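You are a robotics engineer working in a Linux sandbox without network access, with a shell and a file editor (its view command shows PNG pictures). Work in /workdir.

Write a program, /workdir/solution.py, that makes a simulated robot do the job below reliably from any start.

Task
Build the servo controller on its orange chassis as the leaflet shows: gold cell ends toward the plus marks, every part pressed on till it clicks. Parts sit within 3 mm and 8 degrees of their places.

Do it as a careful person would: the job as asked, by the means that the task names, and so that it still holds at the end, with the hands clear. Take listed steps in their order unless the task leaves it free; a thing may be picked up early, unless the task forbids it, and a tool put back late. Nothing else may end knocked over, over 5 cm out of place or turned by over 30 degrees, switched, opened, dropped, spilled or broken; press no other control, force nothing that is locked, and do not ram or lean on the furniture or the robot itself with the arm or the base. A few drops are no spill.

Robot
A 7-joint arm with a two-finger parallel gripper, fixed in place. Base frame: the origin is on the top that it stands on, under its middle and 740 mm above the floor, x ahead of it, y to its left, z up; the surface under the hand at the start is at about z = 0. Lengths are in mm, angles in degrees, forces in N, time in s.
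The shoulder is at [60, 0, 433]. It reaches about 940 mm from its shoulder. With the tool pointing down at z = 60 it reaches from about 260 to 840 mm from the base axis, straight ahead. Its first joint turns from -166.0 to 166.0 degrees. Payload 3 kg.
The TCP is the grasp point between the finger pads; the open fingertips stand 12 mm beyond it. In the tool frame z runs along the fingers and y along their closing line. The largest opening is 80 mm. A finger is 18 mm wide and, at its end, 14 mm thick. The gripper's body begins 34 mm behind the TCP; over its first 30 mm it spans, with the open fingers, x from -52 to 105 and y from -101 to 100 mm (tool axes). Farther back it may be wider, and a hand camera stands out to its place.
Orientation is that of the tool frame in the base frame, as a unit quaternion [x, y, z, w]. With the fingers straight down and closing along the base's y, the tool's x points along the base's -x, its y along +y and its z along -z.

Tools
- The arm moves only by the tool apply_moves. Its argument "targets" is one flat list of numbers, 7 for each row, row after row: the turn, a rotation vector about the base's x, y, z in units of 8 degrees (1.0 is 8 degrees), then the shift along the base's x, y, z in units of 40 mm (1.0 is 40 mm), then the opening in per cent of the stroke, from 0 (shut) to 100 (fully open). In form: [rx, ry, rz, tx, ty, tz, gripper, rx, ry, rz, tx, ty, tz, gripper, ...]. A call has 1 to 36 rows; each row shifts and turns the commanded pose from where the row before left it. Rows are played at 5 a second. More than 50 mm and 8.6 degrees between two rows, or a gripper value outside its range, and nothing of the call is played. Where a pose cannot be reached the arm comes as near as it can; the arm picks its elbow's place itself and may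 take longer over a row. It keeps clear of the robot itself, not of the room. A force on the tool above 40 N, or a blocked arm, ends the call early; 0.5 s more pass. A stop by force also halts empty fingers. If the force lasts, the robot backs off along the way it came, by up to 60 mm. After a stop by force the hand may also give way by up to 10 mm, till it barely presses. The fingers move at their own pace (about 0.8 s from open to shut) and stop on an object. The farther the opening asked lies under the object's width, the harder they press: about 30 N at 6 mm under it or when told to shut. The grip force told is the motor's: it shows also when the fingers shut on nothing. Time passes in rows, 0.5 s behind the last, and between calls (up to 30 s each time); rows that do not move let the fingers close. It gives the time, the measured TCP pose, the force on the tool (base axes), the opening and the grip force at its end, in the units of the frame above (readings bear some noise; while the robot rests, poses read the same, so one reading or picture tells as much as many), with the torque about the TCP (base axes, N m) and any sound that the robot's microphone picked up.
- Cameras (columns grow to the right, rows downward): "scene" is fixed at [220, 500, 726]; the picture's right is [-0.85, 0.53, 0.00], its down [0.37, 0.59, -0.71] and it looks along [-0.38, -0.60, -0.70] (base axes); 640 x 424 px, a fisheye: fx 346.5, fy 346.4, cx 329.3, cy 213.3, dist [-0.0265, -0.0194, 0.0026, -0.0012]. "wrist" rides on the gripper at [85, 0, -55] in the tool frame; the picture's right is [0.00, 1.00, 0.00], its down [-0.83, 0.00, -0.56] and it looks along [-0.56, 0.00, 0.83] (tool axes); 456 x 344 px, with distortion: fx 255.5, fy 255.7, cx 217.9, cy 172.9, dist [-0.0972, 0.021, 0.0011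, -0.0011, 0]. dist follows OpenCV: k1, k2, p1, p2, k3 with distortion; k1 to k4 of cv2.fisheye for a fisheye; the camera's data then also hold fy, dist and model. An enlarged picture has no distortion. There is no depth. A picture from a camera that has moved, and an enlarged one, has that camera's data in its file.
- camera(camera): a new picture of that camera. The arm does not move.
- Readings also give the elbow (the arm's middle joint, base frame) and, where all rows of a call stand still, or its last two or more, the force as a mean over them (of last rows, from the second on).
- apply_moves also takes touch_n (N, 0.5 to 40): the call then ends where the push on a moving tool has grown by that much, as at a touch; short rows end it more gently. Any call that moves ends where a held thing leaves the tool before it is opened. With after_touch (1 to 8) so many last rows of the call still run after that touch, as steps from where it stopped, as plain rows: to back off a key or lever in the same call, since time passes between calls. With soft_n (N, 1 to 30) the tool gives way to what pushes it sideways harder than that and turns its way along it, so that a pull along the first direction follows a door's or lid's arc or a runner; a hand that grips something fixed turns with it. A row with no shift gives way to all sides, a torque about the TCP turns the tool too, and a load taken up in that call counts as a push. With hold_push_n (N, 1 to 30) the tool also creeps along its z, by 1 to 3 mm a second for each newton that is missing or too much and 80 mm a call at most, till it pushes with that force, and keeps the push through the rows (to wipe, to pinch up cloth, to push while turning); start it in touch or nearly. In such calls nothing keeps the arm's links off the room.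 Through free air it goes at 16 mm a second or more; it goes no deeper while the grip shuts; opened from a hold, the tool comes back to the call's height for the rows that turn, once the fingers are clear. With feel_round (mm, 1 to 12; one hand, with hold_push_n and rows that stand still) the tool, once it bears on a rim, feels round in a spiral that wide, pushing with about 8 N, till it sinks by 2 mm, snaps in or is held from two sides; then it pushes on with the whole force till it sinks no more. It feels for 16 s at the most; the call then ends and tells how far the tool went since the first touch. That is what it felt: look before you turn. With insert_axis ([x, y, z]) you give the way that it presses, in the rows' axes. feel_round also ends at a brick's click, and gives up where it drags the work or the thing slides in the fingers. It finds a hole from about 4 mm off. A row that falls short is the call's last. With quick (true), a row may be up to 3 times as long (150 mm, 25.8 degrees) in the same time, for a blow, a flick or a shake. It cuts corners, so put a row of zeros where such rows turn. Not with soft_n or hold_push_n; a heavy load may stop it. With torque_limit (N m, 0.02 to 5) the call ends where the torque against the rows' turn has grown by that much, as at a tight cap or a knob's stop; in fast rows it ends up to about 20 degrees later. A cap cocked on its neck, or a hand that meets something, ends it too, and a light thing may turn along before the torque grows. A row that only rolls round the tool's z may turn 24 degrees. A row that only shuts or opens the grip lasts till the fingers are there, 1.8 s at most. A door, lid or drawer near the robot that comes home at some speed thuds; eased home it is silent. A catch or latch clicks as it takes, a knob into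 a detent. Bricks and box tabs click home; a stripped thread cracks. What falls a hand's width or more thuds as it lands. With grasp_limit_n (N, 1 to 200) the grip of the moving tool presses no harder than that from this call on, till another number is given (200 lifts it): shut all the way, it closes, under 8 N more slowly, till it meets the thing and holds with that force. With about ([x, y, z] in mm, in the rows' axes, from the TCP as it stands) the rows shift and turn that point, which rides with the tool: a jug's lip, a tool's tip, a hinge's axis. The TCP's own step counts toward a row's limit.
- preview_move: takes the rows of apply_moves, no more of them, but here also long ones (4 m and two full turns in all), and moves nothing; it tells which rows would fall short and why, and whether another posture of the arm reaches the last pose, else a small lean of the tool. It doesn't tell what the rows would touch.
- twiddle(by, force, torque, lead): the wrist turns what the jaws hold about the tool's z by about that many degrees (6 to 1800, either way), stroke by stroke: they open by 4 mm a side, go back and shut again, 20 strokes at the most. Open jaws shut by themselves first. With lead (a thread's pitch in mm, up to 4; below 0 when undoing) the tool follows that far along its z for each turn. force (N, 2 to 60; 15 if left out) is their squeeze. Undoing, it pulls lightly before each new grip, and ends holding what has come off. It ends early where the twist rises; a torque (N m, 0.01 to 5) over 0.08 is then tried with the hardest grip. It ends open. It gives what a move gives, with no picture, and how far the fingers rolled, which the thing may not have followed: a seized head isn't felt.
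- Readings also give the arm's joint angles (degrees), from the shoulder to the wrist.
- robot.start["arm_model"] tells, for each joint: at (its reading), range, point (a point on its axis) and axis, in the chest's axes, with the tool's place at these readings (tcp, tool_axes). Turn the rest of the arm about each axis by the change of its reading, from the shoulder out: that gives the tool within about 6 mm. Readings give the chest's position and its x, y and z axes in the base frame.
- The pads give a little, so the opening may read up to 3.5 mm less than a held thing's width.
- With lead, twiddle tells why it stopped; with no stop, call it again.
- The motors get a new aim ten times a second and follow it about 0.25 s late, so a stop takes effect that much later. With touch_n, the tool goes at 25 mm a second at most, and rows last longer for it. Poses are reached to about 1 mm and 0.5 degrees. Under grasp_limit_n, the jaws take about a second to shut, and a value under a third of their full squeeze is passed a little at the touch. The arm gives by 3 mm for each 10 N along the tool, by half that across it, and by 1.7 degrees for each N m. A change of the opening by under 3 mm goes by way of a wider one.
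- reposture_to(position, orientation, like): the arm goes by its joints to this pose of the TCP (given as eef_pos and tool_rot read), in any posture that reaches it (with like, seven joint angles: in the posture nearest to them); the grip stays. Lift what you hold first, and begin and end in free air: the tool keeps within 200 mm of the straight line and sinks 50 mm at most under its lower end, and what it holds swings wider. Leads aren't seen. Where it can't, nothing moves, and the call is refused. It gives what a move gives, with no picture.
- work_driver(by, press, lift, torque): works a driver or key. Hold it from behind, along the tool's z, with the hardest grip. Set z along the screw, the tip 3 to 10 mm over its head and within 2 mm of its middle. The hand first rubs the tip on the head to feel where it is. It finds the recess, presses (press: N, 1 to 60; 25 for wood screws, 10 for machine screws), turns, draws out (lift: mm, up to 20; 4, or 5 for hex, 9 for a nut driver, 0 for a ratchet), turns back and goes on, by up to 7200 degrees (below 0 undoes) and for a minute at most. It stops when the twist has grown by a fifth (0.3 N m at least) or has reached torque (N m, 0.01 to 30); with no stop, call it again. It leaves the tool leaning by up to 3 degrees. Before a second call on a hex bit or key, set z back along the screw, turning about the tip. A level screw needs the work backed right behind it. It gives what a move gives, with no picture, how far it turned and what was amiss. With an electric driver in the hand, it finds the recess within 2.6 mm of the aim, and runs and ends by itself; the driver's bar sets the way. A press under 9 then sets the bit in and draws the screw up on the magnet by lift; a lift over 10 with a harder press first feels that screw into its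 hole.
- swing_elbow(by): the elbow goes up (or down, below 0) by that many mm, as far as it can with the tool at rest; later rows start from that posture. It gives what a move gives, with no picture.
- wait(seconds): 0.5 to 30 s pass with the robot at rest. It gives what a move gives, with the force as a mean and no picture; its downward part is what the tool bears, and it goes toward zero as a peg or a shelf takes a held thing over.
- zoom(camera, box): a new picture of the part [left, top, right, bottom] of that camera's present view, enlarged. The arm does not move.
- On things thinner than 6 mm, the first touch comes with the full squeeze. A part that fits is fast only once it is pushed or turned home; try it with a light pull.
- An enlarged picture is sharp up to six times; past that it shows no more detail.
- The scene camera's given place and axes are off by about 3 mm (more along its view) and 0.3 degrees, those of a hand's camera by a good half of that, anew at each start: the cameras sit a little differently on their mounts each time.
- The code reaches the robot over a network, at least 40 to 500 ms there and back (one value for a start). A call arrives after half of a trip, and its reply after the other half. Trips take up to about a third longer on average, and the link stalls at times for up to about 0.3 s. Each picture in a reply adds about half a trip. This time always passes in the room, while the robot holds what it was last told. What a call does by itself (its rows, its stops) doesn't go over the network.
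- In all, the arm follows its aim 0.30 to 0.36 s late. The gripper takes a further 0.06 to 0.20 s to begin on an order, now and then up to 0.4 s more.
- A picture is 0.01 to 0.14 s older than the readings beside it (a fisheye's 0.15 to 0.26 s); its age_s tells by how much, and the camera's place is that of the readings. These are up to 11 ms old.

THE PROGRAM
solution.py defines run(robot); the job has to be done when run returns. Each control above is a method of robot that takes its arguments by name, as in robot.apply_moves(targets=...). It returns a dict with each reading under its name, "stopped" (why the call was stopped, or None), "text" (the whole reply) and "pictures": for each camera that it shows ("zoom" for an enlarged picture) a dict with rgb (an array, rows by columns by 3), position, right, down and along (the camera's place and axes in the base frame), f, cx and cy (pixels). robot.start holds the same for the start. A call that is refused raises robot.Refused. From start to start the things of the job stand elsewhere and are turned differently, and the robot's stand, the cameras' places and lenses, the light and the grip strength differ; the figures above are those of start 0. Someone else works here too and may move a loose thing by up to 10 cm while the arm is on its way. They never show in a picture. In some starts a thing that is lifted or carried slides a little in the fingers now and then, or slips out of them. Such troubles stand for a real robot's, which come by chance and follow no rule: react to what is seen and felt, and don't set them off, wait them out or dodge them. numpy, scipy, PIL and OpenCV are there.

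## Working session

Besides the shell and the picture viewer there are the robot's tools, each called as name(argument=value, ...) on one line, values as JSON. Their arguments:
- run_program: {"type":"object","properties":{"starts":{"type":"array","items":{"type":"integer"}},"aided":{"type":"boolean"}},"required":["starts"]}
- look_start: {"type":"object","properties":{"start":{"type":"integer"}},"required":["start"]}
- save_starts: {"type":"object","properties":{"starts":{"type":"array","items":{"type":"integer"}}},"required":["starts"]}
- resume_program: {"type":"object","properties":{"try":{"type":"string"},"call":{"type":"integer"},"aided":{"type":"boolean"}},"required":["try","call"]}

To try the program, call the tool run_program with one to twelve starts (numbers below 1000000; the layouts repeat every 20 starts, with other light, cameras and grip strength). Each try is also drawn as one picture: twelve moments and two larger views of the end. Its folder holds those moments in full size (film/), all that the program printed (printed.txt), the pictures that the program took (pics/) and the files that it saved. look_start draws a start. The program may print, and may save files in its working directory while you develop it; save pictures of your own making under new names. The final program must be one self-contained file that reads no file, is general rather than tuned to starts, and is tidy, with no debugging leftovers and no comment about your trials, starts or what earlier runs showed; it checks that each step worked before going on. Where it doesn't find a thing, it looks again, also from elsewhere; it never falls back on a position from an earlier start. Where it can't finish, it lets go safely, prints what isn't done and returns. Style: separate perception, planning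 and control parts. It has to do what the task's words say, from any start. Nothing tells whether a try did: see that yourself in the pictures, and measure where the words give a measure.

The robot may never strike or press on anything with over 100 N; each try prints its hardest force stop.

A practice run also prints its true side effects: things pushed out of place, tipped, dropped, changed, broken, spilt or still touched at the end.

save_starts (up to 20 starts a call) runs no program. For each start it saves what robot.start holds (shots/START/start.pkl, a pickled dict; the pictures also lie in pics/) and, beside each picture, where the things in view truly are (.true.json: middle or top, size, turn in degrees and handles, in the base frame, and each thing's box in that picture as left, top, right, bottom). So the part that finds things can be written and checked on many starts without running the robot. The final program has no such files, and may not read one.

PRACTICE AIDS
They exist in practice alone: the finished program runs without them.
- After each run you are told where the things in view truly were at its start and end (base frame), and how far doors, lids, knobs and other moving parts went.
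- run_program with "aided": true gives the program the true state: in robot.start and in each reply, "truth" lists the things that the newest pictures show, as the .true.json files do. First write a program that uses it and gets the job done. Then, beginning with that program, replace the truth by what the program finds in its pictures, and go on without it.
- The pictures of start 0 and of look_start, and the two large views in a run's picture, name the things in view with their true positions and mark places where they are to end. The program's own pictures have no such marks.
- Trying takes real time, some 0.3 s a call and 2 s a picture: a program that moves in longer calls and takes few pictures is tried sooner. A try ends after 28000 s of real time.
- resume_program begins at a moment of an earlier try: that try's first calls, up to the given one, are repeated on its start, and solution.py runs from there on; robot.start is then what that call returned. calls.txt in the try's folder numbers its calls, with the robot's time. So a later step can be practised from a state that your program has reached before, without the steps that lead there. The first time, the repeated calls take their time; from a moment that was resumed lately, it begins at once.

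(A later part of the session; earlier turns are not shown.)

```bash
cd /workdir; cat src/c_world.py src/d_arm.py src/f_control.py
```

```text
GRID_STEP = 6.0
GRID = np.stack(np.meshgrid(np.arange(-700, 1200, GRID_STEP), np.arange(-1000, 1000, GRID_STEP), 0.0), -1)[:, :, 0]
OWN_BODY = Boxes.spanning((-202, 147, -133, 217, 69, 100), (-112, 112, -112, 112, 0, 70), (-30, 140, -100, 100, 100, 500))


class Bench:
    """What is known of the work place: the chassis, the parts, the leaflet, the walls and whatever else stands there."""

    def __init__(self, hand_at, scene_camera):
        self.parts, self.chassis, self.views = kit(), None, []
        self.sure_room = disc((60, 0), 330) + disc(hand_at, 160)
        self.scene_camera = Boxes([pose(scene_camera)], [(60, 60, 60)])
        self.leaflet = self.cell_rest = self.walls = self.strangers = self.vacated = Boxes()
        self.wood = np.zeros(GRID.shape[:2], bool)

    def assembly(self, but=None, fine=False):
        """The chassis and the parts fitted to it."""
        if self.chassis is None:
            return Boxes()
        fitted = [(p.shape.boxes if fine else p.shape.bounds).at(p.place) for p in self.parts if p.fitted and p is not but]
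        return sum(fitted, (CHASSIS.boxes if fine else CHASSIS.bounds).at(self.chassis))

    def loose(self, but=None):
        return sum((p.shape.bounds.at(p.place) for p in self.parts if not p.fitted and p.place is not None and p is not but), Boxes())

    def fixtures(self):
        return self.walls + self.scene_camera + self.leaflet + self.cell_rest + self.strangers

    def room(self, but=None, fine=False):
        """All that the arm must keep off, but for one part."""
        return self.fixtures() + self.assembly(but, fine) + self.loose(but)

    def settled(self, shape, T):
        """T, moved onto the bench or the cell rest if the shape's lowest point is that near it."""
        on_rest = self.cell_rest.distance(carry(T, shape.middle) * (1, 1, 0) + (0, 0, REST_TOP / 2)) == 0
        error = self.chassis[2, 3] + on_rest * REST_TOP - carry(T, shape.corners)[:, 2].min()
        return shifted(T, z=error) if abs(error) < 4.5 else T

    def note(self, part, T):
        """The part lies at T now; None if it isn't known where."""
        if part.place is not None:
            self.vacated += part.shape.bounds.at(part.place)
            part.last_seen = part.place[:3, 3]
        part.place = T

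    def map_out(self):
        """Wall in the wood that was seen, and put boxes round the things on it that are not known."""
        known = OWN_BODY + self.leaflet + self.cell_rest + self.assembly() + self.loose() + self.vacated
        wood, strange = np.zeros((2, *GRID.shape[:2]), bool)
        for view in self.views:
            pixels = view.project(GRID)
            shown, wooden = view.shows(pixels), (view.lookup(view.classes, pixels) & WOOD) > 0
            wood |= shown & wooden
            strange[shown & ~wooden] |= ~known.hide(GRID[shown & ~wooden], view.camera[:3, 3], 7)
        _, patches = cv2.connectedComponents(cv2.morphologyEx(wood.astype(np.uint8), cv2.MORPH_OPEN, np.ones((3, 3))))
        in_reach = np.bincount(patches[norm(GRID - (60, 0, 0), axis=-1) < 560])
        self.wood = np.isin(patches, [label for label in np.nonzero(in_reach > 150)[0] if label > 0])
        rim = cv2.convexHull(np.array([*GRID[self.wood][:, :2], *self.sure_room], np.float32))
        rim = cv2.approxPolyDP(rim, 12, True)[:, 0].astype(float)
        self.walls = Boxes()
        for a, b in zip(rim, np.roll(rim, -1, 0)):
            along = pose((*a, 0), np.degrees(np.arctan2(*(b - a)[::-1])))
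            self.walls += Boxes.spanning((-100, norm(b - a) + 100, -400, 0, -100, 1500)).at(along)
        strange &= ~wood & (self.walls.distance(GRID, 30) > 15) & (norm(GRID - (60, 0, 0), axis=-1) < 900)
        self.strangers = self.boxes_round(cv2.morphologyEx(strange.astype(np.uint8), cv2.MORPH_OPEN, np.ones((2, 2))))

    def boxes_round(self, cells):
        """Boxes over these cells of the grid, as high as no wood was seen through them."""
        _, labels = cv2.connectedComponents(cells)
        points, boxes = GRID[cells > 0], Boxes()
        heights = np.full(len(points), 280.0)
        for z, view in itertools.product(range(15, 280, 15), self.views):
            pixels = view.project(points + (0, 0, z))
            through = view.shows(pixels) & ((view.lookup(view.classes, pixels) & WOOD) > 0)
            heights[through] = np.minimum(heights[through], z)
        _, groups = np.unique(np.c_[labels[cells > 0], points[:, :2] // 100], axis=0, return_inverse=True)
        for group in np.unique(groups):
            (x, y), (length, width), yaw = cv2.minAreaRect(points[groups == group, :2].astype(np.float32))
            height = np.percentile(heights[groups == group], 90)
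            boxes += Boxes([pose((x, y, height / 2), yaw)], [(length / 2 + 4, width / 2 + 4, height / 2)])
        return boxes

    def find_leaflet(self):
        """Look behind the chassis for the leaflet's front edge: wood before it and at both ends, and none behind."""
        along = np.linspace(-0.48, 0.48, 15) * LEAFLET_WIDTH
        wooden = [(x, -9) for x in along] + [(s * (LEAFLET_WIDTH / 2 + 12), y) for s in (1, -1) for y in (-9, 3, 9)]
        paper = [(x, y) for x in along for y in (9, 40)]
        probes, wanted = np.array(wooden + paper), np.arange(len(wooden + paper)) < len(wooden)
        spots = np.array(list(itertools.product(range(-200, 200, 5), range(110, 400, 3))))
        yaws, scores = np.arange(-25, 25.1, 1.5), []
        for yaw in yaws:
            points = (spots[:, None] + probes @ pose(yaw=yaw)[:2, :2].T) @ self.chassis[:2, :2].T + self.chassis[:2, 3]
            cells = np.clip(np.rint((points - GRID[0, 0, :2]) / GRID_STEP).astype(int), 0, np.array(self.wood.shape[::-1]) - 1)
            right = self.wood[cells[..., 1], cells[..., 0]] == wanted
            scores.append((right[:, wanted].mean(1) + right[:, ~wanted].mean(1)) / 2)
        turn, spot = np.nonzero(np.array(scores) > max(np.max(scores) - 0.012, 0.8))
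        if len(turn):
            self.leaflet = LEAFLET.at(self.chassis @ pose((*np.median(spots[spot], axis=0), 0), np.median(yaws[turn])))


# ======================================================================================
# Planning: the arm's kinematics and its clearance
# ======================================================================================

SHOULDER = np.array([60.0, 0.0, 433.0])
LIMITS = np.array([[-164, 164], [-99, 99], [-120, 120], [6, 174], [-164, 164], [-33, 179], [-209, 119]], float)
JOINT_SIGN = np.array([1, 1, 1, -1, 1, -1, 1])
JOINT_ZERO = np.array([0, 0, 0, 0, 0, 180, 45])
JOINT_WEIGHT = np.array([1.0, 1.0, 0.7, 1.0, 0.8, 0.8, 0.45])
UPPER_ARM, FOREARM, ELBOW_OFFSET, WRIST_OFFSET = 316.0, 384.0, 82.5, 88.0
LINKS = [(0, 0, 0), (0, 0, -90), (0, UPPER_ARM, 90), (ELBOW_OFFSET, 0, 90), (-ELBOW_OFFSET, FOREARM, -90),
         (0, 0, 90), (WRIST_OFFSET, 0, 90)]
FLANGE_TO_TOOL = pose((0, 0, 207), 135)
TOOL_TO_CAMERA = pose((85, 0, -55), 0, -34.22) @ pose(yaw=90)

# Balls that cover the links, as (link, x, y, z, radius); the first ones make up the trunk.
TRUNK_BALLS = [(0, 0, 0, -290, 74), (0, 0, 0, -230, 62), (0, 0, 0, -170, 57), (0, 0, -20, -110, 58),
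               (0, 0, -50, -55, 60), (0, 0, -72, 0, 60), (0, 0, 0, 0, 58), (1, 0, 0, 72, 60),
               (1, 0, -55, 50, 60), (1, 0, -110, 20, 58)]
ELBOW_BALLS = [(1, 0, -170, 0, 57), (2, 0, 0, -100, 57), (2, 40, 25, -45, 57), (2, 82, 55, 0, 57),
               (3, 0, 0, 55, 57), (3, -40, 45, 25, 57), (3, -82, 100, 0, 57), (4, 0, 0, -230, 57),
               (4, 0, 35, -185, 45), (4, 0, 75, -140, 35)]
WRIST_BALLS = [(4, 0, 85, -95, 32), (4, 0, 88, -50, 38), (4, 0, 85, 0, 52), (5, 0, 0, 10, 54), (5, 45, 5, 5, 46),
               (5, 88, 35, 0, 49), (5, 88, -10, 0, 46), (6, 0, 0, 75, 47), (6, 45, 45, 82, 34)]
BALLS = np.array(TRUNK_BALLS + ELBOW_BALLS + WRIST_BALLS, float)
TRUNK, OUTER, WRIST = slice(len(TRUNK_BALLS)), slice(len(TRUNK_BALLS), None), slice(-len(WRIST_BALLS), None)
PEDESTAL = (Boxes.spanning((-202, 147, -123, 211, 69, 100), (-202, 141, -129, 217, 69, 100), (-112, 112, -75, 75, 0, 70),
                           (-75, 75, -112, 112, 0, 70), (-100, 70, -100, 100, 100, 200), (-200, -115, 125, 210, 100, 1400))
            + Boxes(pose((60, 0, 150), (-60, -30, 0, 30, 60)), [(93, 25, 50)] * 5))
BENCH = Boxes.spanning((-2000, 2000, -2000, 2000, -100, 0))
HAND_BODY = (Boxes.spanning((-23, 23, -93, 93, -37, -34), (-23, 23, -97, 97, -41, -37), (-23, 23, -101, 101, -62, -41),
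                            (-31, 31, -101, 101, -112, -62), (-53, -28, -18, 18, -82, -45), (28, 85, -8, 8, -98, -57))
             + Boxes.spanning((-19, 19, -12.5, 12.5, -24, 0)).at(TOOL_TO_CAMERA))
FINGERTIP = 12.0
PADS = Boxes.spanning((-7, 7, -40, 40, -5, FINGERTIP - 2))


def finger(inner, outer):
    """The room that the finger on the side of +y takes while its pad goes from the outer place to the inner."""
    return Boxes.spanning((-9, 9, inner, outer + 14, -9, FINGERTIP), (-11, 11, inner + 8, outer + 26, -34, -9))


def fingers(opening, shut_to=None):
    """The room that the fingers take, at one opening or on their way between two."""
    one = finger((opening if shut_to is None else shut_to) / 2, opening / 2)
    return one + one.at(pose(yaw=180))


def link_frames(q):
    """The frames of the seven links and of the tool, (n, 8, 4, 4), for joint readings (n, 7)."""
    angles = np.radians(np.atleast_2d(q) * JOINT_SIGN + JOINT_ZERO)
    T, frames = pose(SHOULDER), []
    for (a, d, tilt), c, s in zip(LINKS, np.cos(angles).T, np.sin(angles).T):
        turn = np.tile(np.eye(4), (len(angles), 1, 1))
        turn[:, 0, 0], turn[:, 0, 1], turn[:, 1, 0], turn[:, 1, 1], turn[:, 2, 3] = c, -s, s, c, d
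        T = T @ pose((a, 0, 0), roll=tilt) @ turn
        frames.append(T)
    return np.stack(frames + [T @ FLANGE_TO_TOOL], 1)


def postures_for(T, step=3.0):
    """The joint readings within the limits that put the tool at T, sampled along the last joint."""
    flange = T @ inv(FLANGE_TO_TOOL)
    t7 = np.radians(np.arange(*LIMITS[6], step) + JOINT_ZERO[6])
    x6, y6 = np.outer(np.cos(t7), flange[:3, 0]) - np.outer(np.sin(t7), flange[:3, 1]), -flange[:3, 2]
    y5 = np.cross(y6, x6)
    v = flange[:3, 3] - WRIST_OFFSET * x6 - SHOULDER
    k_cos, k_sin = FOREARM * UPPER_ARM - ELBOW_OFFSET ** 2, ELBOW_OFFSET * (FOREARM + UPPER_ARM)
    stretch = (dot(v, v) - UPPER_ARM ** 2 - FOREARM ** 2 - 2 * ELBOW_OFFSET ** 2) / (2 * np.hypot(k_cos, k_sin))
    found = []
    with np.errstate(invalid='ignore'):
        t4 = -np.arccos(stretch) - np.arctan2(k_sin, k_cos)
        c4, s4 = np.cos(t4)[:, None], np.sin(t4)[:, None]
        across = UPPER_ARM * s4 + ELBOW_OFFSET * (c4 - 1)
        along = UPPER_ARM * c4 - ELBOW_OFFSET * s4 + FOREARM
        for wrist, side in itertools.product((1, -1), repeat=2):
            t6 = np.arctan2(dot(v, x6), v @ y6) + wrist * np.arccos(along[:, 0] / np.hypot(dot(v, x6), v @ y6))
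            c6, s6 = np.cos(t6)[:, None], np.sin(t6)[:, None]
            z5, x5 = s6 * x6 + c6 * y6, c6 * x6 - s6 * y6
            x4 = (v - along * z5) / across
            t5 = np.arctan2(-dot(x4, y5), dot(x4, x5))
            x3, z3 = c4 * x4 - s4 * z5, s4 * x4 + c4 * z5
            t1, t2 = np.arctan2(side * z3[:, 1], side * z3[:, 0]), side * np.arccos(z3[:, 2])
            x2 = np.c_[np.cos(t1) * np.cos(t2), np.sin(t1) * np.cos(t2), -np.sin(t2)]
            t3 = np.arctan2(x3[:, 1] * np.cos(t1) - x3[:, 0] * np.sin(t1), dot(x3, x2))
            found.append((np.degrees(np.c_[t1, t2, t3, t4, t5, t6, t7]) - JOINT_ZERO) * JOINT_SIGN)
        q = (np.concatenate(found) - LIMITS.mean(1) + 180) % 360 - 180 + LIMITS.mean(1)
        return q[limit_margin(q) > 0]


def limit_margin(q):
    return np.minimum(q - LIMITS[:, 0], LIMITS[:, 1] - q).min(-1)


def joint_distance(a, b):
    return norm((a - b) * JOINT_WEIGHT, axis=-1)


def comfort(q, hand, room):
    """How well each posture keeps the links clear: under 0 it is ruled out, 1 is ample."""
    frames = link_frames(q)
    on_link = frames[:, BALLS[:, 0].astype(int)]
    centres, radii = np.einsum('nbij,bj->nbi', on_link[..., :3, :3], BALLS[:, 1:4]) + on_link[..., :3, 3], BALLS[:, 4]
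    wrist_to_trunk = norm(centres[:, WRIST, None] - centres[:, None, TRUNK], axis=-1) - radii[WRIST, None] - radii[TRUNK]
    trunk_in_tool = np.einsum('nbi,nij->nbj', centres[:, TRUNK] - frames[:, None, 7, :3, 3], frames[:, 7, :3, :3])
    to_itself = np.minimum(wrist_to_trunk.min((1, 2)), (hand.distance(trunk_in_tool) - radii[TRUNK]).min(1) - 14)
    to_room = ((room + PEDESTAL + BENCH).distance(centres[:, OUTER]) - radii[OUTER]).min(1)
    elbow_height = frames[:, 3, 2, 3] - SHOULDER[2]
    return np.min([(limit_margin(q) - 1.5) / 12, (to_itself - 14) / 25, (to_room - 15) / 40,
                   (elbow_height + 60) / 150, np.ones(len(frames))], axis=0)


def stroke_postures(poses, hand, room):
    """Postures at the first pose from which the arm runs smoothly through the others, and their comfort."""
    first = q = postures_for(poses[0])
    if not len(q):
        return q, np.zeros(0)
    ease = comfort(q, hand, room)
    for T in poses[1:]:
        onward = postures_for(T)
        if not len(onward) or ease.max() <= 0:
            return first[:0], ease[:0]
        steps = norm(q[:, None] - onward, axis=-1)
        q = onward[steps.argmin(1)]
        ease = np.where(steps.min(1) < 30, np.minimum(ease, comfort(onward, Boxes(), room)[steps.argmin(1)]), -1)
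    return first[ease > 0], ease[ease > 0]


def way_is_clear(a, b, hand, room, margin):
    """Whether the straight way in joint space is clear; near its ends the hand may be as close as it is there."""
    q = np.linspace(a, b, int(abs(a - b).max() / 2.5) + 3)
    tools = link_frames(q)[:, 7]
    for things, wanted in ((room + BENCH, margin), (PEDESTAL, 16)):
        gaps = hand.gap(tools, things)
        if (gaps < min(wanted, gaps[0] - 2, gaps[-1] - 2)).any():
            return False
    ease = comfort(q, hand, room)
    return bool((ease >= min(0, ease[0] - 0.05, ease[-1] - 0.05)).all())


def plan_way(start, goal, hand, room, margin=22.0):
    """Postures that lead from start to goal on clear straight ways in joint space, or None."""
    if way_is_clear(start, goal, hand, room, margin):
        return [goal]
    nodes = np.vstack([start, goal, waypoints(start, goal, hand, room, margin)])
    heights = link_frames(nodes)[:, 7, 2, 3]
    cost = joint_distance(nodes[:, None], nodes) + 25 + 0.1 * (heights[:, None] + heights)
    cost[0, 1] = 0
    checked = set()
    for _ in range(250):
        length, before = dijkstra(cost, indices=0, return_predecessors=True)
        if not np.isfinite(length[1]):
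            break
        path = [1]
        while path[0] != 0:
            path.insert(0, int(before[path[0]]))
        for i, j in zip(path, path[1:]):
            if (i, j) not in checked and not way_is_clear(nodes[i], nodes[j], hand, room, margin):
                cost[i, j] = cost[j, i] = 0
                break
            checked.add((i, j))
        else:
            return list(nodes[path[1:]])
    return None


def waypoints(start, goal, hand, room, margin):
    """Clear postures, tool down, above and between two postures."""
    tools = link_frames(np.array([start, goal]))[:, 7]
    spots = tools[:, :3, 3] - [*SHOULDER[:2], 0]
    polar = np.c_[norm(spots[:, :2], axis=1), np.arctan2(spots[:, 1], spots[:, 0]), spots[:, 2]]
    nodes = []
    for share in np.tile([0, 0.25, 0.5, 0.75, 1], 18):
        radius, bearing, height = (1 - share) * polar[0] + share * polar[1]
        radius += CHANCE.uniform(0, 1) * (CHANCE.uniform(250, 420) - radius)
        between = (1 - share) * start + share * goal
        yaw = heading(link_frames(between)[0, 7]) + 180 + CHANCE.normal(0, 25)
        T = downward((SHOULDER[0] + radius * np.cos(bearing), radius * np.sin(bearing),
                      max(height, 110) + CHANCE.exponential(50)), yaw)
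        q = postures_for(T, 9)
        if len(q) and hand.gap(T, room + BENCH + PEDESTAL)[0] > margin + 5:
            q = q[comfort(q, hand, room) > 0.15]
            nodes += [q[joint_distance(q, near).argmin()] for near in (between, start, goal) if len(q)]
    return np.unique(np.reshape(nodes, (-1, 7)), axis=0)


# ======================================================================================
# Control: the arm and its camera
# ======================================================================================

class Arm:
    """The robot's controls, with the pose that it was last told (aim) and what it reads."""

    def __init__(self, robot):
        self.robot, self.opening, self.mount = robot, 80.0, TOOL_TO_CAMERA
        self.clicks, self.pops, self.camera_biases, self.balance = 0, 0, [], WhiteBalance()
        self.note(robot.start)
        self.aim = self.tool

    def note(self, reply):
        self.tool = pose(reply['eef_pos'])
        self.tool[:3, :3] = Rotation.from_quat(reply['tool_rot']).as_matrix()
        self.posture, self.width = np.array(reply['joint angles'], float), reply['gripper_width']
        self.force = np.array(reply.get('mean force', reply['wrist_force']), float)
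        return self.listen(reply)

    def listen(self, reply):
        """Count the parts that were heard to snap on, and those that popped off."""
        self.clicks += len(re.findall('snap|click', str(reply.get('heard'))))
        self.pops += len(re.findall('pop', str(reply.get('heard'))))
        if reply.get('heard') or reply.get('stopped'): log('    call', W[0].calls, reply.get('heard'), str(reply.get('stopped'))[:100], self.force)  # DEV
        return reply

    def move(self, T=None, opening=None, step=25.0, rests=0, **options):
        """Go straight to T, by step mm a row, and rest there; tells whether nothing stopped the arm."""
        start, T = self.aim, self.aim if T is None else T
        self.opening = self.opening if opening is None else min(opening, 80.0)
        shift, turn, grip = T[:3, 3] - start[:3, 3], turn_between(start, T), self.opening / 0.8
        count = int(np.clip(np.ceil(max(norm(shift) / step, norm(turn) / 5)), 1, 36 - rests))
        rows = [*turn / 8 / count, *shift / 40 / count, grip] * count + [0, 0, 0, 0, 0, 0, grip] * rests
        reply = self.note(self.robot.apply_moves(targets=[float(x) for x in rows], **options))
        self.aim = T
        if "on the row's line" in str(reply['stopped']):
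            share = np.clip(dot(self.tool[:3, 3] - start[:3, 3], shift) / max(shift @ shift, 1e-6), 0, 1)
            self.aim = shifted(T, *(share - 1) * shift)
        elif reply['stopped'] or 'hold_push_n' in options or apart(self.tool, T) > 4 + 0.35 * norm(self.force):
            log('    short', (self.tool - T)[:3, 3], self.force)  # DEV
            self.aim = self.tool
            return False
        return not reply['stopped']

    def go(self, T=None, opening=None, **options):
        """A move that nothing should stop."""
        if not self.move(T, opening, **options):
            raise Trouble('the arm was stopped on its way')

    def ease_down(self, level, most):
        """Step down to this level or till the clicks outnumber the pops; tells whether the tool bore less than most newtons."""
        unloaded = self.force[2]
        while self.tool[2, 3] > level + 0.5 and self.clicks <= self.pops:
            before, heard = self.force[2] - unloaded, self.clicks  # DEV
            if self.force[2] - unloaded > most or self.aim[2, 3] < level - 0.4 * most - 2:
                return False
            if not self.move(shifted(self.aim, z=-0.9), rests=2):
                return False
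            if self.clicks != heard: log('   force before/after', round(before, 1), self.force, 'z', round(self.tool[2, 3] - level, 1))  # DEV
        return True

    def swing(self, goal, longest=70.0):
        """Go to a posture on the straight way in joint space, in legs short enough for the robot to keep to it."""
        change = abs(goal - self.posture) * (1, 1, 1, 1, 1, 1, 0.55)
        for q in np.linspace(self.posture, goal, int(change.max() / longest) + 2)[1:]:
            T = link_frames(q)[0, 7]
            try:
                reply = self.note(self.robot.reposture_to(
                    position=T[:3, 3].tolist(), orientation=Rotation.from_matrix(T[:3, :3]).as_quat().tolist(), like=q.tolist()))
            except self.robot.Refused:
                log('REFUSED', round(longest), self.posture, q, str(sys.exc_info()[1])[:150], self.width)  # DEV
                if longest > 10:
                    self.swing(q, longest / 3)
                elif not self.move(T):
                    raise Trouble('the arm found no way')
                continue
            self.aim = self.tool if reply['stopped'] else T
            if reply['stopped']:
                raise Trouble(f'the arm was stopped: {reply["stopped"]}')
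            if abs(q - self.posture).max() > 10: log('DEV', q, self.posture)  # DEV

    def travel(self, strokes, room, load=Boxes()):
        """Go to where the first of the strokes that can be got to begins, and return that stroke."""
        for stroke in (strokes * 4)[:4]:
            if not len(load.frames) and self.opening > stroke.opening + 3:
                self.move(opening=stroke.opening)
            way = plan_way(self.posture, stroke.posture, HAND_BODY + fingers(self.width) + load, room)
            if way is not None:
                for posture in way:
                    self.swing(posture)
                if apart(self.aim, stroke.poses[0]) < 15:
                    return stroke
        raise Trouble('there is no clear way for the arm')

    def look(self):
        """A new picture. The camera's told pose is quieter than the tool's reading but has a steady bias, which is taken out."""
        picture = self.listen(self.robot.camera(camera='wrist'))['pictures']['wrist']
        told = pose(picture['position'])
        told[:3, :3] = Rotation.from_matrix(np.c_[picture['right'], picture['down'], picture['along']]).as_matrix()
        tool = told @ inv(TOOL_TO_CAMERA)
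        self.camera_biases.append([*(told - self.tool @ TOOL_TO_CAMERA)[:3, 3], *turn_between(self.tool, tool)])
        bias = np.mean(self.camera_biases, axis=0)
        tool = pose(told[:3, 3]) @ twist(-bias) @ pose(-told[:3, 3]) @ tool
        self.balance.learn(picture['rgb'])
        self.wide = View(picture, tool, self.mount, self.width, self.balance.cast)
        keep(picture, self)  # DEV
        return self.wide

    def zoom(self, points):
        """An enlarged picture round these points, from where the last look was taken."""
        size = np.array([self.wide.width, self.wide.height], float)
        pixels = np.clip(self.wide.project(points), 0, size)
        half = size / 2 * np.clip(((np.ptp(pixels, axis=0) + 8) / size).max(), 1 / 6, 1)
        middle = np.clip((pixels.min(0) + pixels.max(0)) / 2, half, size - half)
        reply = self.listen(self.robot.zoom(camera='wrist', box=[*map(float, middle - half), *map(float, middle + half)]))
        keep(reply['pictures']['zoom'], self)  # DEV
        return View(reply['pictures']['zoom'], self.wide.tool, self.mount, self.width, self.balance.cast)

    def study(self, shape, T, slack=6.0):
        """A new enlarged picture of a shape that is thought to be at T."""
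        self.look()
        return self.zoom(carry(T, shape.middle + (shape.size / 2 + slack) * CUBE))
```

```bash
cd /workdir; cat src/e_plan.py; cat dev/devlog.py dev/lib.py dev/exp4.py dev/t7.py dev/t25.py
```

```text
# ======================================================================================
# Planning: where to look from, how to take a part, and where to put it
# ======================================================================================

HOVER = 75.0
RELEASE = 5.0
RISES = (0, 1.5, 4, 6.5, 9.4)
LEANS = (0, 5, -5, 10, -10, 20, -20, 30, -30)


@dataclass
class Stroke:
    """Tool poses on a straight run down to the last one, the opening to come with, and the posture to begin in."""
    poses: np.ndarray
    opening: float
    cost: float
    target: np.ndarray = None
    posture: np.ndarray = None


def cheapest(strokes, room, near, load=Boxes(), wanted=5):
    """The strokes that the arm can make, the best first; near is the posture that it comes from."""
    found = []
    for stroke in sorted(strokes, key=lambda stroke: stroke.cost):
        q, ease = stroke_postures(stroke.poses, HAND_BODY + fingers(stroke.opening) + load, room)
        if len(q):
            costs = stroke.cost + 0.12 * joint_distance(q, near) + 50 * (1 - ease)
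            found.append(Stroke(stroke.poses, stroke.opening, costs.min(), stroke.target, q[costs.argmin()]))
        if len(found) == wanted:
            break
    return sorted(found, key=lambda stroke: stroke.cost)


def tightness(body_room, finger_room):
    return 1.5 * np.maximum(12 - body_room, 0) + 4 * np.maximum(3 - finger_room, 0)


def body_room(poses, room):
    """How much further than it must the hand's body is from everything, at each pose."""
    return np.minimum(HAND_BODY.gap(poses, PEDESTAL, 20) - 5, HAND_BODY.gap(poses, room + BENCH, 20) - 3)


def clear_stroke(poses, opening, width, room, cost, target=None, snug=1.2):
    """A list with the stroke if the hand has room for it, dearer where that is tight; else an empty list."""
    poses, claws = np.array(poses), fingers(opening, width)
    spare = min(body_room(poses, room).min(), claws.gap(poses, PEDESTAL, 20).min() - 6)
    if spare < 0 or (finger_room := claws.gap(poses, room, 10).min() - snug) < 0:
        return []
    too_close = (HAND_BODY + claws).gap(poses[0], PEDESTAL, 20)[0] < 12
    return [] if too_close else [Stroke(poses, opening, cost + tightness(spare, finger_room), target)]


def run_in(T, plumb=1.0):
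    """The poses by which the tool comes down to T: along its own axis, and at the last plumb, in this share."""
    above = pose(np.multiply.outer(12 * plumb, UP)) @ T @ pose(np.multiply.outer(12 * (plumb - 1), UP))
    return np.array([above @ pose(-back * UP) for back in (HOVER - 12, 40, 20, 0)] + [T])


def aimed_at(target, distance, yaw, pitch):
    """The tool pose that has the target in the middle of the camera's picture."""
    T = downward((0, 0, 0), yaw, pitch)
    camera = T @ TOOL_TO_CAMERA
    return shifted(T, *(target - distance * camera[:3, 2] - camera[:3, 3]))


def plan_look(options, target, room, near):
    """The best ones of the (cost, tool pose) options from which the target can be seen."""
    hand, now = HAND_BODY + fingers(80), link_frames(near)[0, 7]
    gaps = hand.gap(np.array([T for _, T in options]), room + PEDESTAL + BENCH, 40)
    return cheapest([Stroke(T[None], 80, cost + 0.05 * norm(turn_between(now, T))) for (cost, T), gap in zip(options, gaps)
                     if gap > 25 and not OWN_BODY.hide(target, (T @ TOOL_TO_CAMERA)[:3, 3], -8)[0]], room, near)


def alike_turns(shape):
    """The turns about its upright axis that leave a shape as it was."""
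    return [pose(yaw=yaw) for yaw in np.arange(0, 360, shape.period or 22.5)]


def nearest_alike(shape, T, wanted):
    """Of the poses in which the shape looks as it does at T, the one that is turned least from the wanted one."""
    return min((T @ turn for turn in alike_turns(shape)), key=lambda alike: norm(turn_between(alike, wanted)))


def grasp_at(tip, yaw, pitch):
    """The tool pose whose fingertips reach down to the tip, when it leans by the pitch about its closing line."""
    return downward(tip + np.multiply.outer(9 * abs(np.sin(np.radians(pitch))), UP), yaw, pitch) @ pose(-FINGERTIP * UP)


def squeezed(shape, place, tools):
    """The poses of a shape once the pads have shut on it with the tool at these poses, and how far that turns it."""
    line, middle = tools[..., :3, 1], carry(place, shape.handle_middle)
    flattest = place[:3, abs(place[2, :3]).argmin()]
    turn = (np.degrees(np.arctan2(line[..., 1], line[..., 0]) - np.arctan2(flattest[1], flattest[0])) + 45) % 90 - 45
    if shape.axis is not None and abs(place[2, :3] @ shape.axis) > 0.9:
        turn = 0 * turn
    centred = middle + line * dot(tools[..., :3, 3] - middle, line)[..., None]
    return pose(centred, turn) @ pose(-middle) @ place, turn


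def grasps(part):
    """(cost, tool pose in the part's frame) for the part's own grip, leant and raised as far as it still holds; the best first."""
    flips, options = (0, 180) if part.shape.period == 360 else (0,), []
    for aside, rise, flip, pitch in itertools.product(part.asides, RISES, flips, LEANS):
        G = grasp_at(np.add(part.tip, (aside, 0, rise)), part.across + flip, pitch)
        bite = part.shape.handle[:, 2].max() - carry(G, FINGERTIP * UP)[2]
        if bite > 3.4 and (gap := HAND_BODY.gap(G, part.shape.boxes)[0]) > 6:
            options.append((abs(pitch) + abs(aside) + 4 * rise + max(20 - gap, 0) + 5 * max(6 - bite, 0), G))
    return sorted(options, key=lambda option: option[0])


def openings(width):
    return [(0, min(width + 15, 80)), (8, width + 8)]


def plan_seating(part, grasp, drop, bench, near):
    """Strokes that take a part, held by this grasp, straight down to the drop above its seat."""
    room, strokes = bench.room(part, fine=True), []
    for turn in alike_turns(part.shape):
        seat = bench.chassis @ part.seat @ turn
        poses = [shifted(seat @ grasp, z=z) for z in (HOVER, 50, 25, drop)]
        strokes += clear_stroke(poses, part.width + RELEASE, part.width, room, 0, seat, snug=0.2)
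    return cheapest(strokes, bench.room(part), near, part.shape.bounds.at(inv(grasp)), 3)


def plan_press(part, bench, near):
    """Strokes that bring the shut fingertips straight down on the top of a part in its seat."""
    room, now, strokes = bench.room(part, fine=True), link_frames(near)[0, 7], []
    for yaw, pitch in itertools.product(range(0, 360, 45), (0, 10, -10, 20, -20)):
        T = part.place @ grasp_at(carry(pose(part.top, yaw), (-9 * np.sign(pitch), 0, 0)), yaw, pitch)
        cost = 2 * abs(pitch) + 0.1 * norm(turn_between(now, T))
        strokes += clear_stroke([shifted(T, z=z) for z in (HOVER - 15, 30, 0)], 0, 0, room, cost, snug=0.2)
    return cheapest(strokes, bench.room(), near, wanted=3)


class Hole:
    """Where the way into a seat may lie, as chances on a grid round the place where it was thought to be."""
    OFFSETS = np.stack(np.meshgrid(*[np.arange(-4, 4.1, 0.2)] * 2), -1)

    def __init__(self):
        squares = dot(self.OFFSETS, self.OFFSETS)
        self.chances = np.exp(-squares / (2 * 0.5 ** 2)) + 0.06 * np.exp(-squares / (2 * 1.3 ** 2))

    def missed(self, offset, push):
        """The part stood on the rim at this offset. A sideways push comes from the edge of the way in, and points to it."""
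        self.chances *= 1 - 0.85 * np.exp(-(norm(self.OFFSETS - offset, axis=-1) / 0.7) ** 4)
        self.chances *= 1.2 + np.tanh(dot(self.OFFSETS - offset, unit(push)) * max(norm(push) - 0.8, 0))

    def likeliest(self):
        return self.OFFSETS.reshape(-1, 2)[cv2.GaussianBlur(self.chances, (0, 0), 2).argmax()]


def seating_grasps(part, bench, near):
    """(cost, tool pose in the part's frame) for the best grasps by which the part can be taken to its seat."""
    found = []
    for cost, G in grasps(part):
        found += [(cost + seating.cost, G) for seating in plan_seating(part, G, part.drop - 0.8, bench, near)[:1]]
        if len(found) == 8:
            break
    return sorted(found, key=lambda option: option[0])


def plan_pick(part, place, grips, bench, near):
    """Strokes that take the part from this place by one of the grips."""
    room, found = bench.room(part, fine=True), []
    for cost, G in grips if place[2, 2] > 0.98 else []:
        if found and found[0].cost < cost + 10:
            break
        found += cheapest([stroke for turn in alike_turns(part.shape) for extra, opening in openings(part.width)
                           for stroke in clear_stroke(run_in(place @ turn @ G), opening, part.width, room, cost + extra)], room, near)
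        found.sort(key=lambda stroke: stroke.cost)
    return found


def rate_grasps(shape, place, room, knobs):
    """Runs, openings, widths and costs for rows of (yaw, pitch, shift back, shift aside, height, play, plumb)."""
    yaw, pitch, back, aside, height, play, plumb = knobs.T
    handle, middle = carry(place, shape.handle), carry(place, shape.handle_middle)
    tips = pose((*middle[:2], handle[:, 2].min()), yaw) @ pose(np.c_[back, aside, height])
    runs = run_in(grasp_at(tips[:, :3, 3], yaw, pitch), plumb)
    tools, line, (held, turn) = runs[-1], runs[-1, :, :3, 1], squeezed(shape, place, runs[-1])
    opening = 2 * abs(line @ handle.T - dot(line, tools[:, :3, 3])[:, None]).max(1) + play
    width = np.ptp(np.einsum('ni,nij->nj', line, held[:, :3, :3]) @ shape.handle.T, axis=1)
    pads = [T @ pose(yaw=side) @ pose(np.outer(span / 2, (0, 1, 0))) for side in (0, 180)
            for T, span in ((runs[-2], opening), (tools, opening), (tools, (opening + width) / 2), (tools, width))]
    finger_room = finger(0, 0).gap(pads, room, 6).reshape(8, -1).min(0) - 1.3
    spare = body_room(runs[-3:], room + shape.boxes.at(place)).reshape(3, -1).min(0) - 0.1
    free = shape.core.gap(runs[-3:] @ inv(tools) @ held, room, 5).reshape(3, -1).min(0) - 1.5
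    bite = -PADS.gap(inv(held) @ tools, shape.core, 10)
    faults = np.maximum(-np.array([finger_room, spare, free, bite, 80 - opening]), 0).sum(0)
    cost = (0.5 * abs(pitch) + abs(turn) * shape.size.max() / 16 + 0.5 * abs(back) + 2.5 * abs(aside) + 0.1 * width + 0.5 * height
            + 6 * np.maximum(5 - bite, 0) + 15 - play + 5 * (1 - plumb) + tightness(spare, finger_room))
    return runs.swapaxes(0, 1), opening, width, cost + 1000 * (faults > 0) + 100 * faults


def rough_picks(part, room, near):
    """Strokes that take the part as it lies by any grasp.

    In each sector of yaw and pitch a random walk seeks the best grasp; if none is good, the best third walk on in threes.
    """
    shape, reach, nearby = part.shape, part.shape.core.halves.max() + 8, room.around(part.place[:3, 3], 260)
    start = heading(part.place @ pose(pitch=90 * (abs(part.place[2, 0]) > 0.7)))
    knobs = np.array([(start + yaw, pitch, 0, 0, 4, 12, 1) for yaw in range(0, 360, 15) for pitch in (-29, -14, 0, 14, 27, 38, 48)])
    low, high = (knobs * (1, 1, 0, 0, 0, 0, 0) + ends for ends in ((-10, -9, -reach, -9, 2, 6, 0), (10, 9, reach, 9, 25, 15, 1)))
    costs, picks = rate_grasps(shape, part.place, nearby, knobs)[3], []
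    for widest, good_enough in ((0.4, 70), (0.2, 100), (0.1, 130), (0.06, 0)):
        for spread in np.geomspace(widest, widest / 6, 35):
            steps = CHANCE.normal(size=knobs.shape) * (CHANCE.random(knobs.shape) < 0.5)
            trial = np.clip(knobs + spread * (high - low) * steps, low, high)
            trial_costs = rate_grasps(shape, part.place, nearby, trial)[3]
            knobs, costs = np.where((trial_costs < costs)[:, None], trial, knobs), np.minimum(trial_costs, costs)
        strokes = [stroke for poses, opening, width, cost in zip(*rate_grasps(shape, part.place, nearby, knobs))
                   if cost < 1000 for stroke in clear_stroke(poses, opening, width, room, cost)]
        picks = sorted(picks + cheapest(strokes, room, near), key=lambda stroke: stroke.cost)
        if picks and picks[0].cost < good_enough:
            break
        best = np.repeat(costs.argsort()[:len(costs) // 3], 3)
        knobs, low, high, costs = knobs[best], low[best], high[best], costs[best]
    return picks


def in_the_way(part, bench, near):
    """The loose part that most keeps the hand from this one, and the room that the hand needs."""
    others = [other for other in bench.parts if other is not part and not other.fitted and other.place is not None]
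    for pick in rough_picks(part, bench.fixtures() + bench.assembly(fine=True), near)[:1] if others else []:
        swept = sum(((HAND_BODY + fingers(pick.opening)).at(T) for T in pick.poses), Boxes())
        return min(others, key=lambda other: other.shape.bounds.gap(other.place, swept)[0]), swept
    raise Trouble('there is no room to take it')


def free_spots(part, bench, around, keep_off):
    """Spots on the bare bench with room for the part and the fingers round it, the best first."""
    spots = GRID[::4, ::4][bench.wood[::4, ::4]]
    radius = norm(spots - (60, 0, 0), axis=1)
    room = bench.room(part) + OWN_BODY + keep_off
    spare = np.minimum(room.distance(spots + (0, 0, 5), 300) - part.shape.size.max() / 2 - 22,
                       room.distance(spots + (0, 0, 130), 300) - 95)
    edge = cv2.distanceTransform(bench.wood.astype(np.uint8), cv2.DIST_L2, 3)[::4, ::4][bench.wood[::4, ::4]] * GRID_STEP
    cost = (0.3 * norm(spots - around, axis=1) + 0.5 * abs(radius - 390) + 2 * np.maximum(40 - spare, 0)
            + np.maximum(80 - edge, 0))
    chosen = []
    for spot in spots[cost.argsort()][(spare > 0)[cost.argsort()]]:
        if len(chosen) < 5 and all(norm(spot - other) > 70 for other in chosen):
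            chosen.append(spot)
    return chosen


def plan_setting_down(part, grasp, rest, spot, bench, near):
    """Strokes that set the held part down on the spot, resting as given and turned any way."""
    room, strokes = bench.room(part), []
    rest = shifted(rest, *-carry(rest, part.shape.middle)[:2], -carry(rest, part.shape.corners)[:, 2].min())
    for yaw in range(0, 360, 30):
        place = pose(spot, yaw) @ rest
        strokes += clear_stroke(run_in(place @ grasp), 80, 0, room, 0, place)
    return cheapest(strokes, room, near, part.shape.bounds.at(inv(grasp)), 12)


def plan_parking(part, grasp, rest, grips, bench, near, keep_off):
    """Strokes that set the held part down on a free spot, and whether it can be taken by one of the grips from there."""
    fallback = []
    for spot in free_spots(part, bench, link_frames(near)[0, 7, :3, 3] * (1, 1, 0), keep_off):
        puts = plan_setting_down(part, grasp, rest, spot, bench, near)
        good = list(itertools.islice((put for put in puts if plan_pick(part, put.target, grips[:3], bench, put.posture)), 2))
        if good:
            return good, True
        fallback = fallback or puts
    return fallback, False


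def plan_fetch(part, bench, near, keep_off):
    """Strokes that take the part with any grasp by which it can be set down where it is easy to take for its seat."""
    picks, grips = rough_picks(part, bench.room(part, fine=True), near), seating_grasps(part, bench, near)
    for pick in picks[:3]:
        held = squeezed(part.shape, part.place, pick.poses[-1])[0]
        if plan_parking(part, inv(held) @ pick.poses[-1], held, grips, bench, pick.posture, keep_off)[1]:
            return [pick]
    return picks


import json, time, sys
np.set_printoptions(suppress=True, precision=1, linewidth=200)
KEPT = [0]
def log(*a):
    with open('log.txt', 'a') as f: builtins.print(f'[{KEPT[0]}]', *a, file=f)
import builtins
def print(*a):
    log('PRINT', *a); builtins.print(*a, flush=True)
def clock():
    return round(time.process_time())
def keep(p, arm):
    KEPT[0] += 1
    n = f'p{KEPT[0]:03d}'
    cv2.imwrite(n + '.png', np.asarray(p['rgb'])[:, :, ::-1])
    json.dump({**{k: (x.tolist() if hasattr(x, 'tolist') else x) for k, x in p.items() if k != 'rgb'}, 'cast': arm.balance.cast.tolist(), 'opening': arm.width, 'tool': arm.wide.tool.tolist(), 'mount': arm.mount.tolist()}, open(n + '.json', 'w'))
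def keep_map(B):
    import pickle
    pickle.dump({'wood': B.wood, 'chassis': B.chassis, 'places': [p.place for p in B.parts], **{k: (getattr(B, k).frames, getattr(B, k).halves) for k in ('walls', 'leaflet', 'cell_rest', 'strangers', 'scene_camera')}}, open('bench.pkl', 'wb'))
import pickle
W = [None]
class Watched:
    def __init__(self, robot, calls=0):
        self.r, self.calls, self.truth = robot, calls, None
        self.start, self.Refused = robot.start, robot.Refused
        W[0] = self
    def __getattr__(self, name):
        def call(**k):
            reply = getattr(self.r, name)(**k)
            self.calls += 1
            if reply.get('truth') and name == 'camera': self.truth = reply['truth']
            return reply
        return call
def truth(part, T, axes=None):
    t = W[0].truth
    if not t: return ''
    t = t['things'] if isinstance(t, dict) else t
    name = {'hood': 'controller hood', 'first cell': 'lithium cell', 'second cell': 'lithium cell'}.get(part.name, part.name)
    c = carry(T, part.shape.middle)
    t = sorted([x for x in t if x['name'] == name], key=lambda x: norm(np.array(x['centre']) - c))
    if not t: return 'T?'
    d = np.array(t[0]['centre']) - c
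    if axes is not None: d = d @ axes[:3, :3]
    per = part.shape.period or 1e-9
    return f"T{d} yaw {(t[0]['yaw'] - heading(T) + per / 2) % per - per / 2:.1f} tilt {t[0].get('tilt')}"
def plain(x):
    if isinstance(x, Boxes): return ('B', x.frames, x.halves)
    if isinstance(x, View): return ('V', {**vars(x), 'blurs': {}})
    if isinstance(x, Part): return ('P', {k: v for k, v in vars(x).items() if k != 'shape'})
    if isinstance(x, list): return ('L', [plain(i) for i in x])
    return ('X', x)
def unplain(x):
    if x[0] == 'B': return Boxes(x[1], x[2])
    if x[0] == 'V':
        v = View.__new__(View); v.__dict__.update(x[1]); return v
    if x[0] == 'P':
        p = next(p for p in kit() if p.name == x[1]['name'])
        p.place, p.fitted = x[1]['place'], x[1]['fitted']
        p.seat[:3, :3] = x[1]['seat'][:3, :3]
        return p
    if x[0] == 'L': return [unplain(i) for i in x[1]]
    return x[1]
def checkpoint(part, arm, bench):
    log(f'== {part.name}  cpu {clock()} call {W[0].calls}')
    pickle.dump({'bench': {k: plain(v) for k, v in vars(bench).items()}, 'mount': arm.mount, 'aim': arm.aim, 'opening': arm.opening, 'clicks': arm.clicks, 'biases': arm.camera_biases, 'shades': arm.balance.counts, 'kept': KEPT[0]},
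                open(f'c{W[0].calls}.pkl', 'wb'))
RESUME = None
def resumed(robot, arm, bench):
    if RESUME is None: return arm, bench
    folder, call = RESUME
    d = pickle.load(open(f'/workdir/runs/{folder}/c{call}.pkl', 'rb'))
    robot.calls = call
    for v in d['bench']['views'][1]: arm.balance.learn(v[1]['rgb'])
    arm.mount, arm.opening = d['mount'], d['opening']; KEPT[0] = d['kept']; arm.camera_biases = d['biases']
    bench.__dict__.update({k: unplain(v) for k, v in d['bench'].items()})
    return arm, bench
import glob, json, sys, time
for f in ('a_geometry','b_shapes','b_kit','c_vision','c_search','c_world','d_arm','e_plan'):
    try: exec(compile(open(f'/workdir/src/{f}.py').read(),f,'exec'))
    except FileNotFoundError: pass
from util import load, save
np.set_printoptions(precision=2,suppress=True,linewidth=170)
def mk(p,mount=np.eye(4),opening=80):
    c=load(p); v=View(c,mount)
    if 'dist' in c: v=View(c,mount,v.given@inv(TOOL_TO_CAMERA),opening)
    return v
def draw(v,shape,T,im=None,k=2,col=(0,255,255)):
    if im is None: im=cv2.resize(v.rgb,None,fx=k,fy=k,interpolation=cv2.INTER_CUBIC)
    for u in v.project(carry(T,shape.edges(v.eye(T))[:,:3])): cv2.circle(im,tuple(np.clip(((u+.5)*k-.5)*8,-1e5,1e5).round().astype(int).tolist()),8,col,-1,cv2.LINE_AA,3)
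    return im
def dims(shape,obs,reach=1.0,show=None):
    """obs: list of (T,[views]); estimates plane offsets with free level poses"""
    cols={};A=[];b=[];w=[]
    def col(k): return cols.setdefault(k,len(cols))
    for oi,(T,views) in enumerate(obs):
        for v in views:
            m=match_edges(v,shape,T,reach); r=m.misses(T); P=carry(T,m.rows[:,:3]); u0=v.project(P)
            G=np.stack([dot(v.project(P+e*.01)-u0,m.normals)/.01 for e in T[:3,:3].T],-1)
            for i,row in enumerate(m.rows):
                s=shape.solids[int(row[14])];e={}
                if row[12]: N=np.array([row[6:9]]);D=N.T
                else: N=np.array([row[6:9],row[9:12]]);D=np.linalg.pinv(N)
                for n,d in zip(N,D.T):
                    nl=s.frame[:3,:3].T@n; ax=abs(nl).argmax()
                    if s.round and abs(nl[2])<.5:
                        e[col((int(row[14]),'r'))]=G[i]@d
                        if not np.allclose(s.outline.mean(0),0): e[col((int(row[14]),'cx'))]=G[i]@d*nl[0];e[col((int(row[14]),'cy'))]=G[i]@d*nl[1]
                    else: e[col((int(row[14]),'xyz'[ax]+'-+'[int(nl[ax]>0)]))]=G[i]@d
                A.append(e);b.append(-r[i]);w.append(m.weights[i])
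    M=np.zeros((len(A),len(cols)))
    for i,e in enumerate(A):
        for k,x in e.items(): M[i,k]=x
    b=np.array(b);w=np.array(w);x=np.zeros(len(cols))
    for sp in (6,4,2,1.5,1,1):
        ww=w/(1+((M@x-b)/sp)**2)**2; H=(M.T*ww)@M; x=np.linalg.solve(H+np.eye(len(x))*2,(M.T*ww)@b)
    for i,s in enumerate(shape.solids):
        if show and i not in show: continue
        base={'x-':s.outline[:,0].min(),'x+':s.outline[:,0].max(),'y-':s.outline[:,1].min(),'y+':s.outline[:,1].max(),'z-':s.low,'z+':s.high,'r':np.ptp(s.outline[:,0])/2,'cx':s.outline[:,0].mean(),'cy':s.outline[:,1].mean()}
        print('  ',i,' '.join(f"{k}{base[k]:.1f}>{base[k]+x[cols[i,k]]*(-1 if k[-1]=='-' else 1):.2f}" for k in base if (i,k) in cols and H[cols[i,k],cols[i,k]]>15))
def classim(v):
    im=np.zeros(v.classes.shape+(3,),np.uint8)+np.uint8([255,0,255])
    for b,c in ((WOOD,(170,130,80)),(LIGHT,(230,230,230)),(DARK,(20,20,20)),(RED,(200,0,0)),(ORANGE,(255,120,0)),(PURPLE,(120,0,200)),(BLUE,(0,60,255)),(GREEN,(0,180,0)),(YELLOW,(255,255,0))): im[(v.classes&b)>0]=c
    return im
def mapim(B):
    im=cv2.resize(np.where(B.wood[...,None],np.uint8([200,170,120]),np.uint8([90,90,90])),None,fx=2,fy=2,interpolation=cv2.INTER_NEAREST)
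    for boxes,c in ((B.walls,(255,255,255)),(B.leaflet,(0,255,255)),(B.strangers,(255,0,0)),(B.assembly()+B.loose(),(0,0,255)),(OWN_BODY,(0,0,0))):
        for f,h in zip(boxes.frames,boxes.halves):
            P=carry(f,np.array(list(itertools.product((1,-1),repeat=3)))*h)
            u=((P[:,:2]-GRID[0,0,:2])/GRID_STEP*2+1).astype(np.int32)
            cv2.polylines(im,[cv2.convexHull(u)],True,c,1)
            if boxes is B.strangers: cv2.putText(im,f'{2*h[2]:.0f}',tuple(u.mean(0).astype(int).tolist()),0,.33,(255,255,0))
    return im
def log(*a): print(*a)
def pv(run,n):
    c=load(f'/workdir/runs/{run}/p{n:03d}.png'); return View(c,np.array(c['tool']),np.array(c['mount']),c['opening'],c.get('cast') or cast_of(run))
def sheet(ims,cols=3,w=608,name='m.png'):
    ims=[cv2.resize(i,(w,int(w*.754)),interpolation=cv2.INTER_AREA) for i in ims]
    while len(ims)%cols: ims.append(ims[0]*0)
    save(name,np.vstack([np.hstack(ims[i:i+cols]) for i in range(0,len(ims),cols)]))

import functools
@functools.cache
def cast_of(run):
    w=WhiteBalance()
    for n in range(1,7): w.learn(load(f'/workdir/runs/{run}/p{n:03d}.png')['rgb'])
    return w.cast
def heights(arm):
    arm.move(opening=80, rests=3); arm.look(); return [(t['name'][:6], t['centre'][2], t['foot_top_z']) for t in W[0].truth if t['foot_top_z'][0] > 15]
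def run(robot):
    global RESUME, PUSH
    RESUME = ('035_start48', 665)
    robot = Watched(robot); arm = Arm(robot)
    arm, bench = resumed(robot, arm, Bench((0, 0), (0, 0, 0))); arm.clicks = arm.pops = 0
    F = Fitter(arm, bench, Scout(arm, bench))
    b, knob = bench.parts[0], bench.parts[-1]
    knob_place = knob.place
    def pull():
        knob.place = bench.chassis @ knob.seat
        s = arm.travel(plan_seating(knob, grasps(knob)[0][1], 1, bench, arm.posture), bench.room())
        knob.place = knob_place
        arm.go(shifted(s.poses[-1], z=20), 20); arm.go(shifted(s.poses[-1], z=-3), step=5)
        arm.move(opening=0, rests=3, grasp_limit_n=6); arm.move(rests=3, grasp_limit_n=200)
        arm.clicks = arm.pops = 0
        for i in range(14):
            arm.move(shifted(arm.aim, z=0.5), rests=2); print(' pull', arm.force, arm.pops, arm.clicks)
            if arm.pops: break
        arm.move(opening=20, rests=2); arm.go(s.poses[0]); print('pulled', arm.clicks, arm.pops, heights(arm))
        return s
    s = pull()
    arm.go(opening=0); arm.go(shifted(s.poses[-1], z=10)); 
    for i in range(18):
        arm.move(shifted(arm.aim, z=-0.9), rests=2); print(' push', round(arm.tool[2, 3] - 12, 1), arm.force, arm.pops, arm.clicks)
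        if arm.clicks or arm.force[2] > 28: break
    arm.go(s.poses[0]); print('pushed', heights(arm))
    pull(); PUSH = 28; arm.clicks, arm.pops = 0, 1; globals()['TRIES'] = 1
    try: F.fit(knob)
    except Trouble as t: print(t)
    print(arm.clicks, arm.pops, heights(arm))
from lib import *
import pickle
exec(open('/workdir/dev/devlog.py').read().split('import pickle\nW')[1].join(['W','']))
def state(folder,call):
    d = pickle.load(open(f'/workdir/runs/{folder}/c{call}.pkl', 'rb'))
    bench = Bench((0, 0), (0, 0, 0)); bench.__dict__.update({k: unplain(v) for k, v in d['bench'].items()})
    return bench,d
if __name__=='__main__':
    B,d=state('015_start0',175)
    part=B.parts[3]; near=postures_for(d['aim'])[0]
    save('m.png',cv2.resize(mapim(B),None,fx=1.5,fy=1.5))
    room=B.room(part,fine=True)
    st=[s for c,T,w in rough_grasps(part) for e,o in openings(w) for s in clear_stroke(run_in(T),o,.6*w,room,c+e)]
    print(len(st),len(cheapest(st,room,near)),free_spots(part,B))
    for c,T,w in rough_grasps(part):
        P=np.array(run_in(T)); g=(HAND_BODY+fingers(w+8)).gap(P,PEDESTAL,60).min()
        if g>0: print(round(heading(T)),round(np.degrees(np.arccos(-T[2,2]))),round(g),round(HAND_BODY.gap(P,room+BENCH,20).min()),round(fingers(w+8).gap(P,room,20).min()),len(stroke_postures(P,HAND_BODY,room)[0]),len(postures_for(T)))
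from t7 import *
import glob,os
def last(f):
    c=min(int(os.path.basename(p)[1:-4]) for p in glob.glob(f'/workdir/runs/{f}/c*.pkl')); return state(f,c)
def chroma(rgb):
    level = cv2.GaussianBlur(rgb.astype(np.float32), (0, 0), 0.6) + 6
    return np.log(level[..., 0] / level[..., 1]), np.log(level[..., 2] / level[..., 1]), level.max(-1)
if __name__=='__main__':
    B,d=last('035_start46')
    for k,pts in ((3,[(380,150),(420,120),(330,200),(300,280),(100,200),(430,20),(50,300)]),(4,[(150,220),(100,290),(200,190),(250,310),(200,20)]),(0,[(100,300),(300,100),(100,150)])):
        a,b,v=chroma(B.views[k].rgb)
        for x,y in pts:
            s=np.s_[y-4:y+5,x-4:x+5]; A,Bb=a[s].mean(),b[s].mean()
            print(k,x,y,'a %.2f b %.2f v %.0f woodiness %.2f dir %.0f'%(A,Bb,v[s].mean(),(A*.19-Bb*.32)/(.19**2+.32**2),np.degrees(np.arctan2(Bb,A))))
    ims=[]
    fs=sorted(glob.glob('/workdir/runs/02[89]_*')+glob.glob('/workdir/runs/03[45]_*'))
    for f in fs:
        B,d=last(os.path.basename(f)); im=np.zeros((200,200,3),np.uint8)
        for V in B.views:
            a,b,v=chroma(V.rgb); m=(v>90)&(V.clear>0)
            h=np.histogram2d(-b[m]*200+50,a[m]*200+50,bins=200,range=[[0,200],[0,200]])[0]
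            im[...,1]=np.maximum(im[...,1],np.clip(np.log1p(h)*45,0,255))
        im[50,:,0]=im[:,50,0]=200
        for w in (.3,.58): cv2.circle(im,(int(50+.19*w*200),int(50+.32*w*200)),2,(255,0,255),-1)
        cv2.putText(im,f[-2:],(150,20),0,.6,(255,255,255)); ims.append(im)
    while len(ims)%8: ims.append(ims[0]*0)
    save('m.png',np.vstack([np.hstack(ims[i:i+8]) for i in range(0,len(ims),8)]))
```

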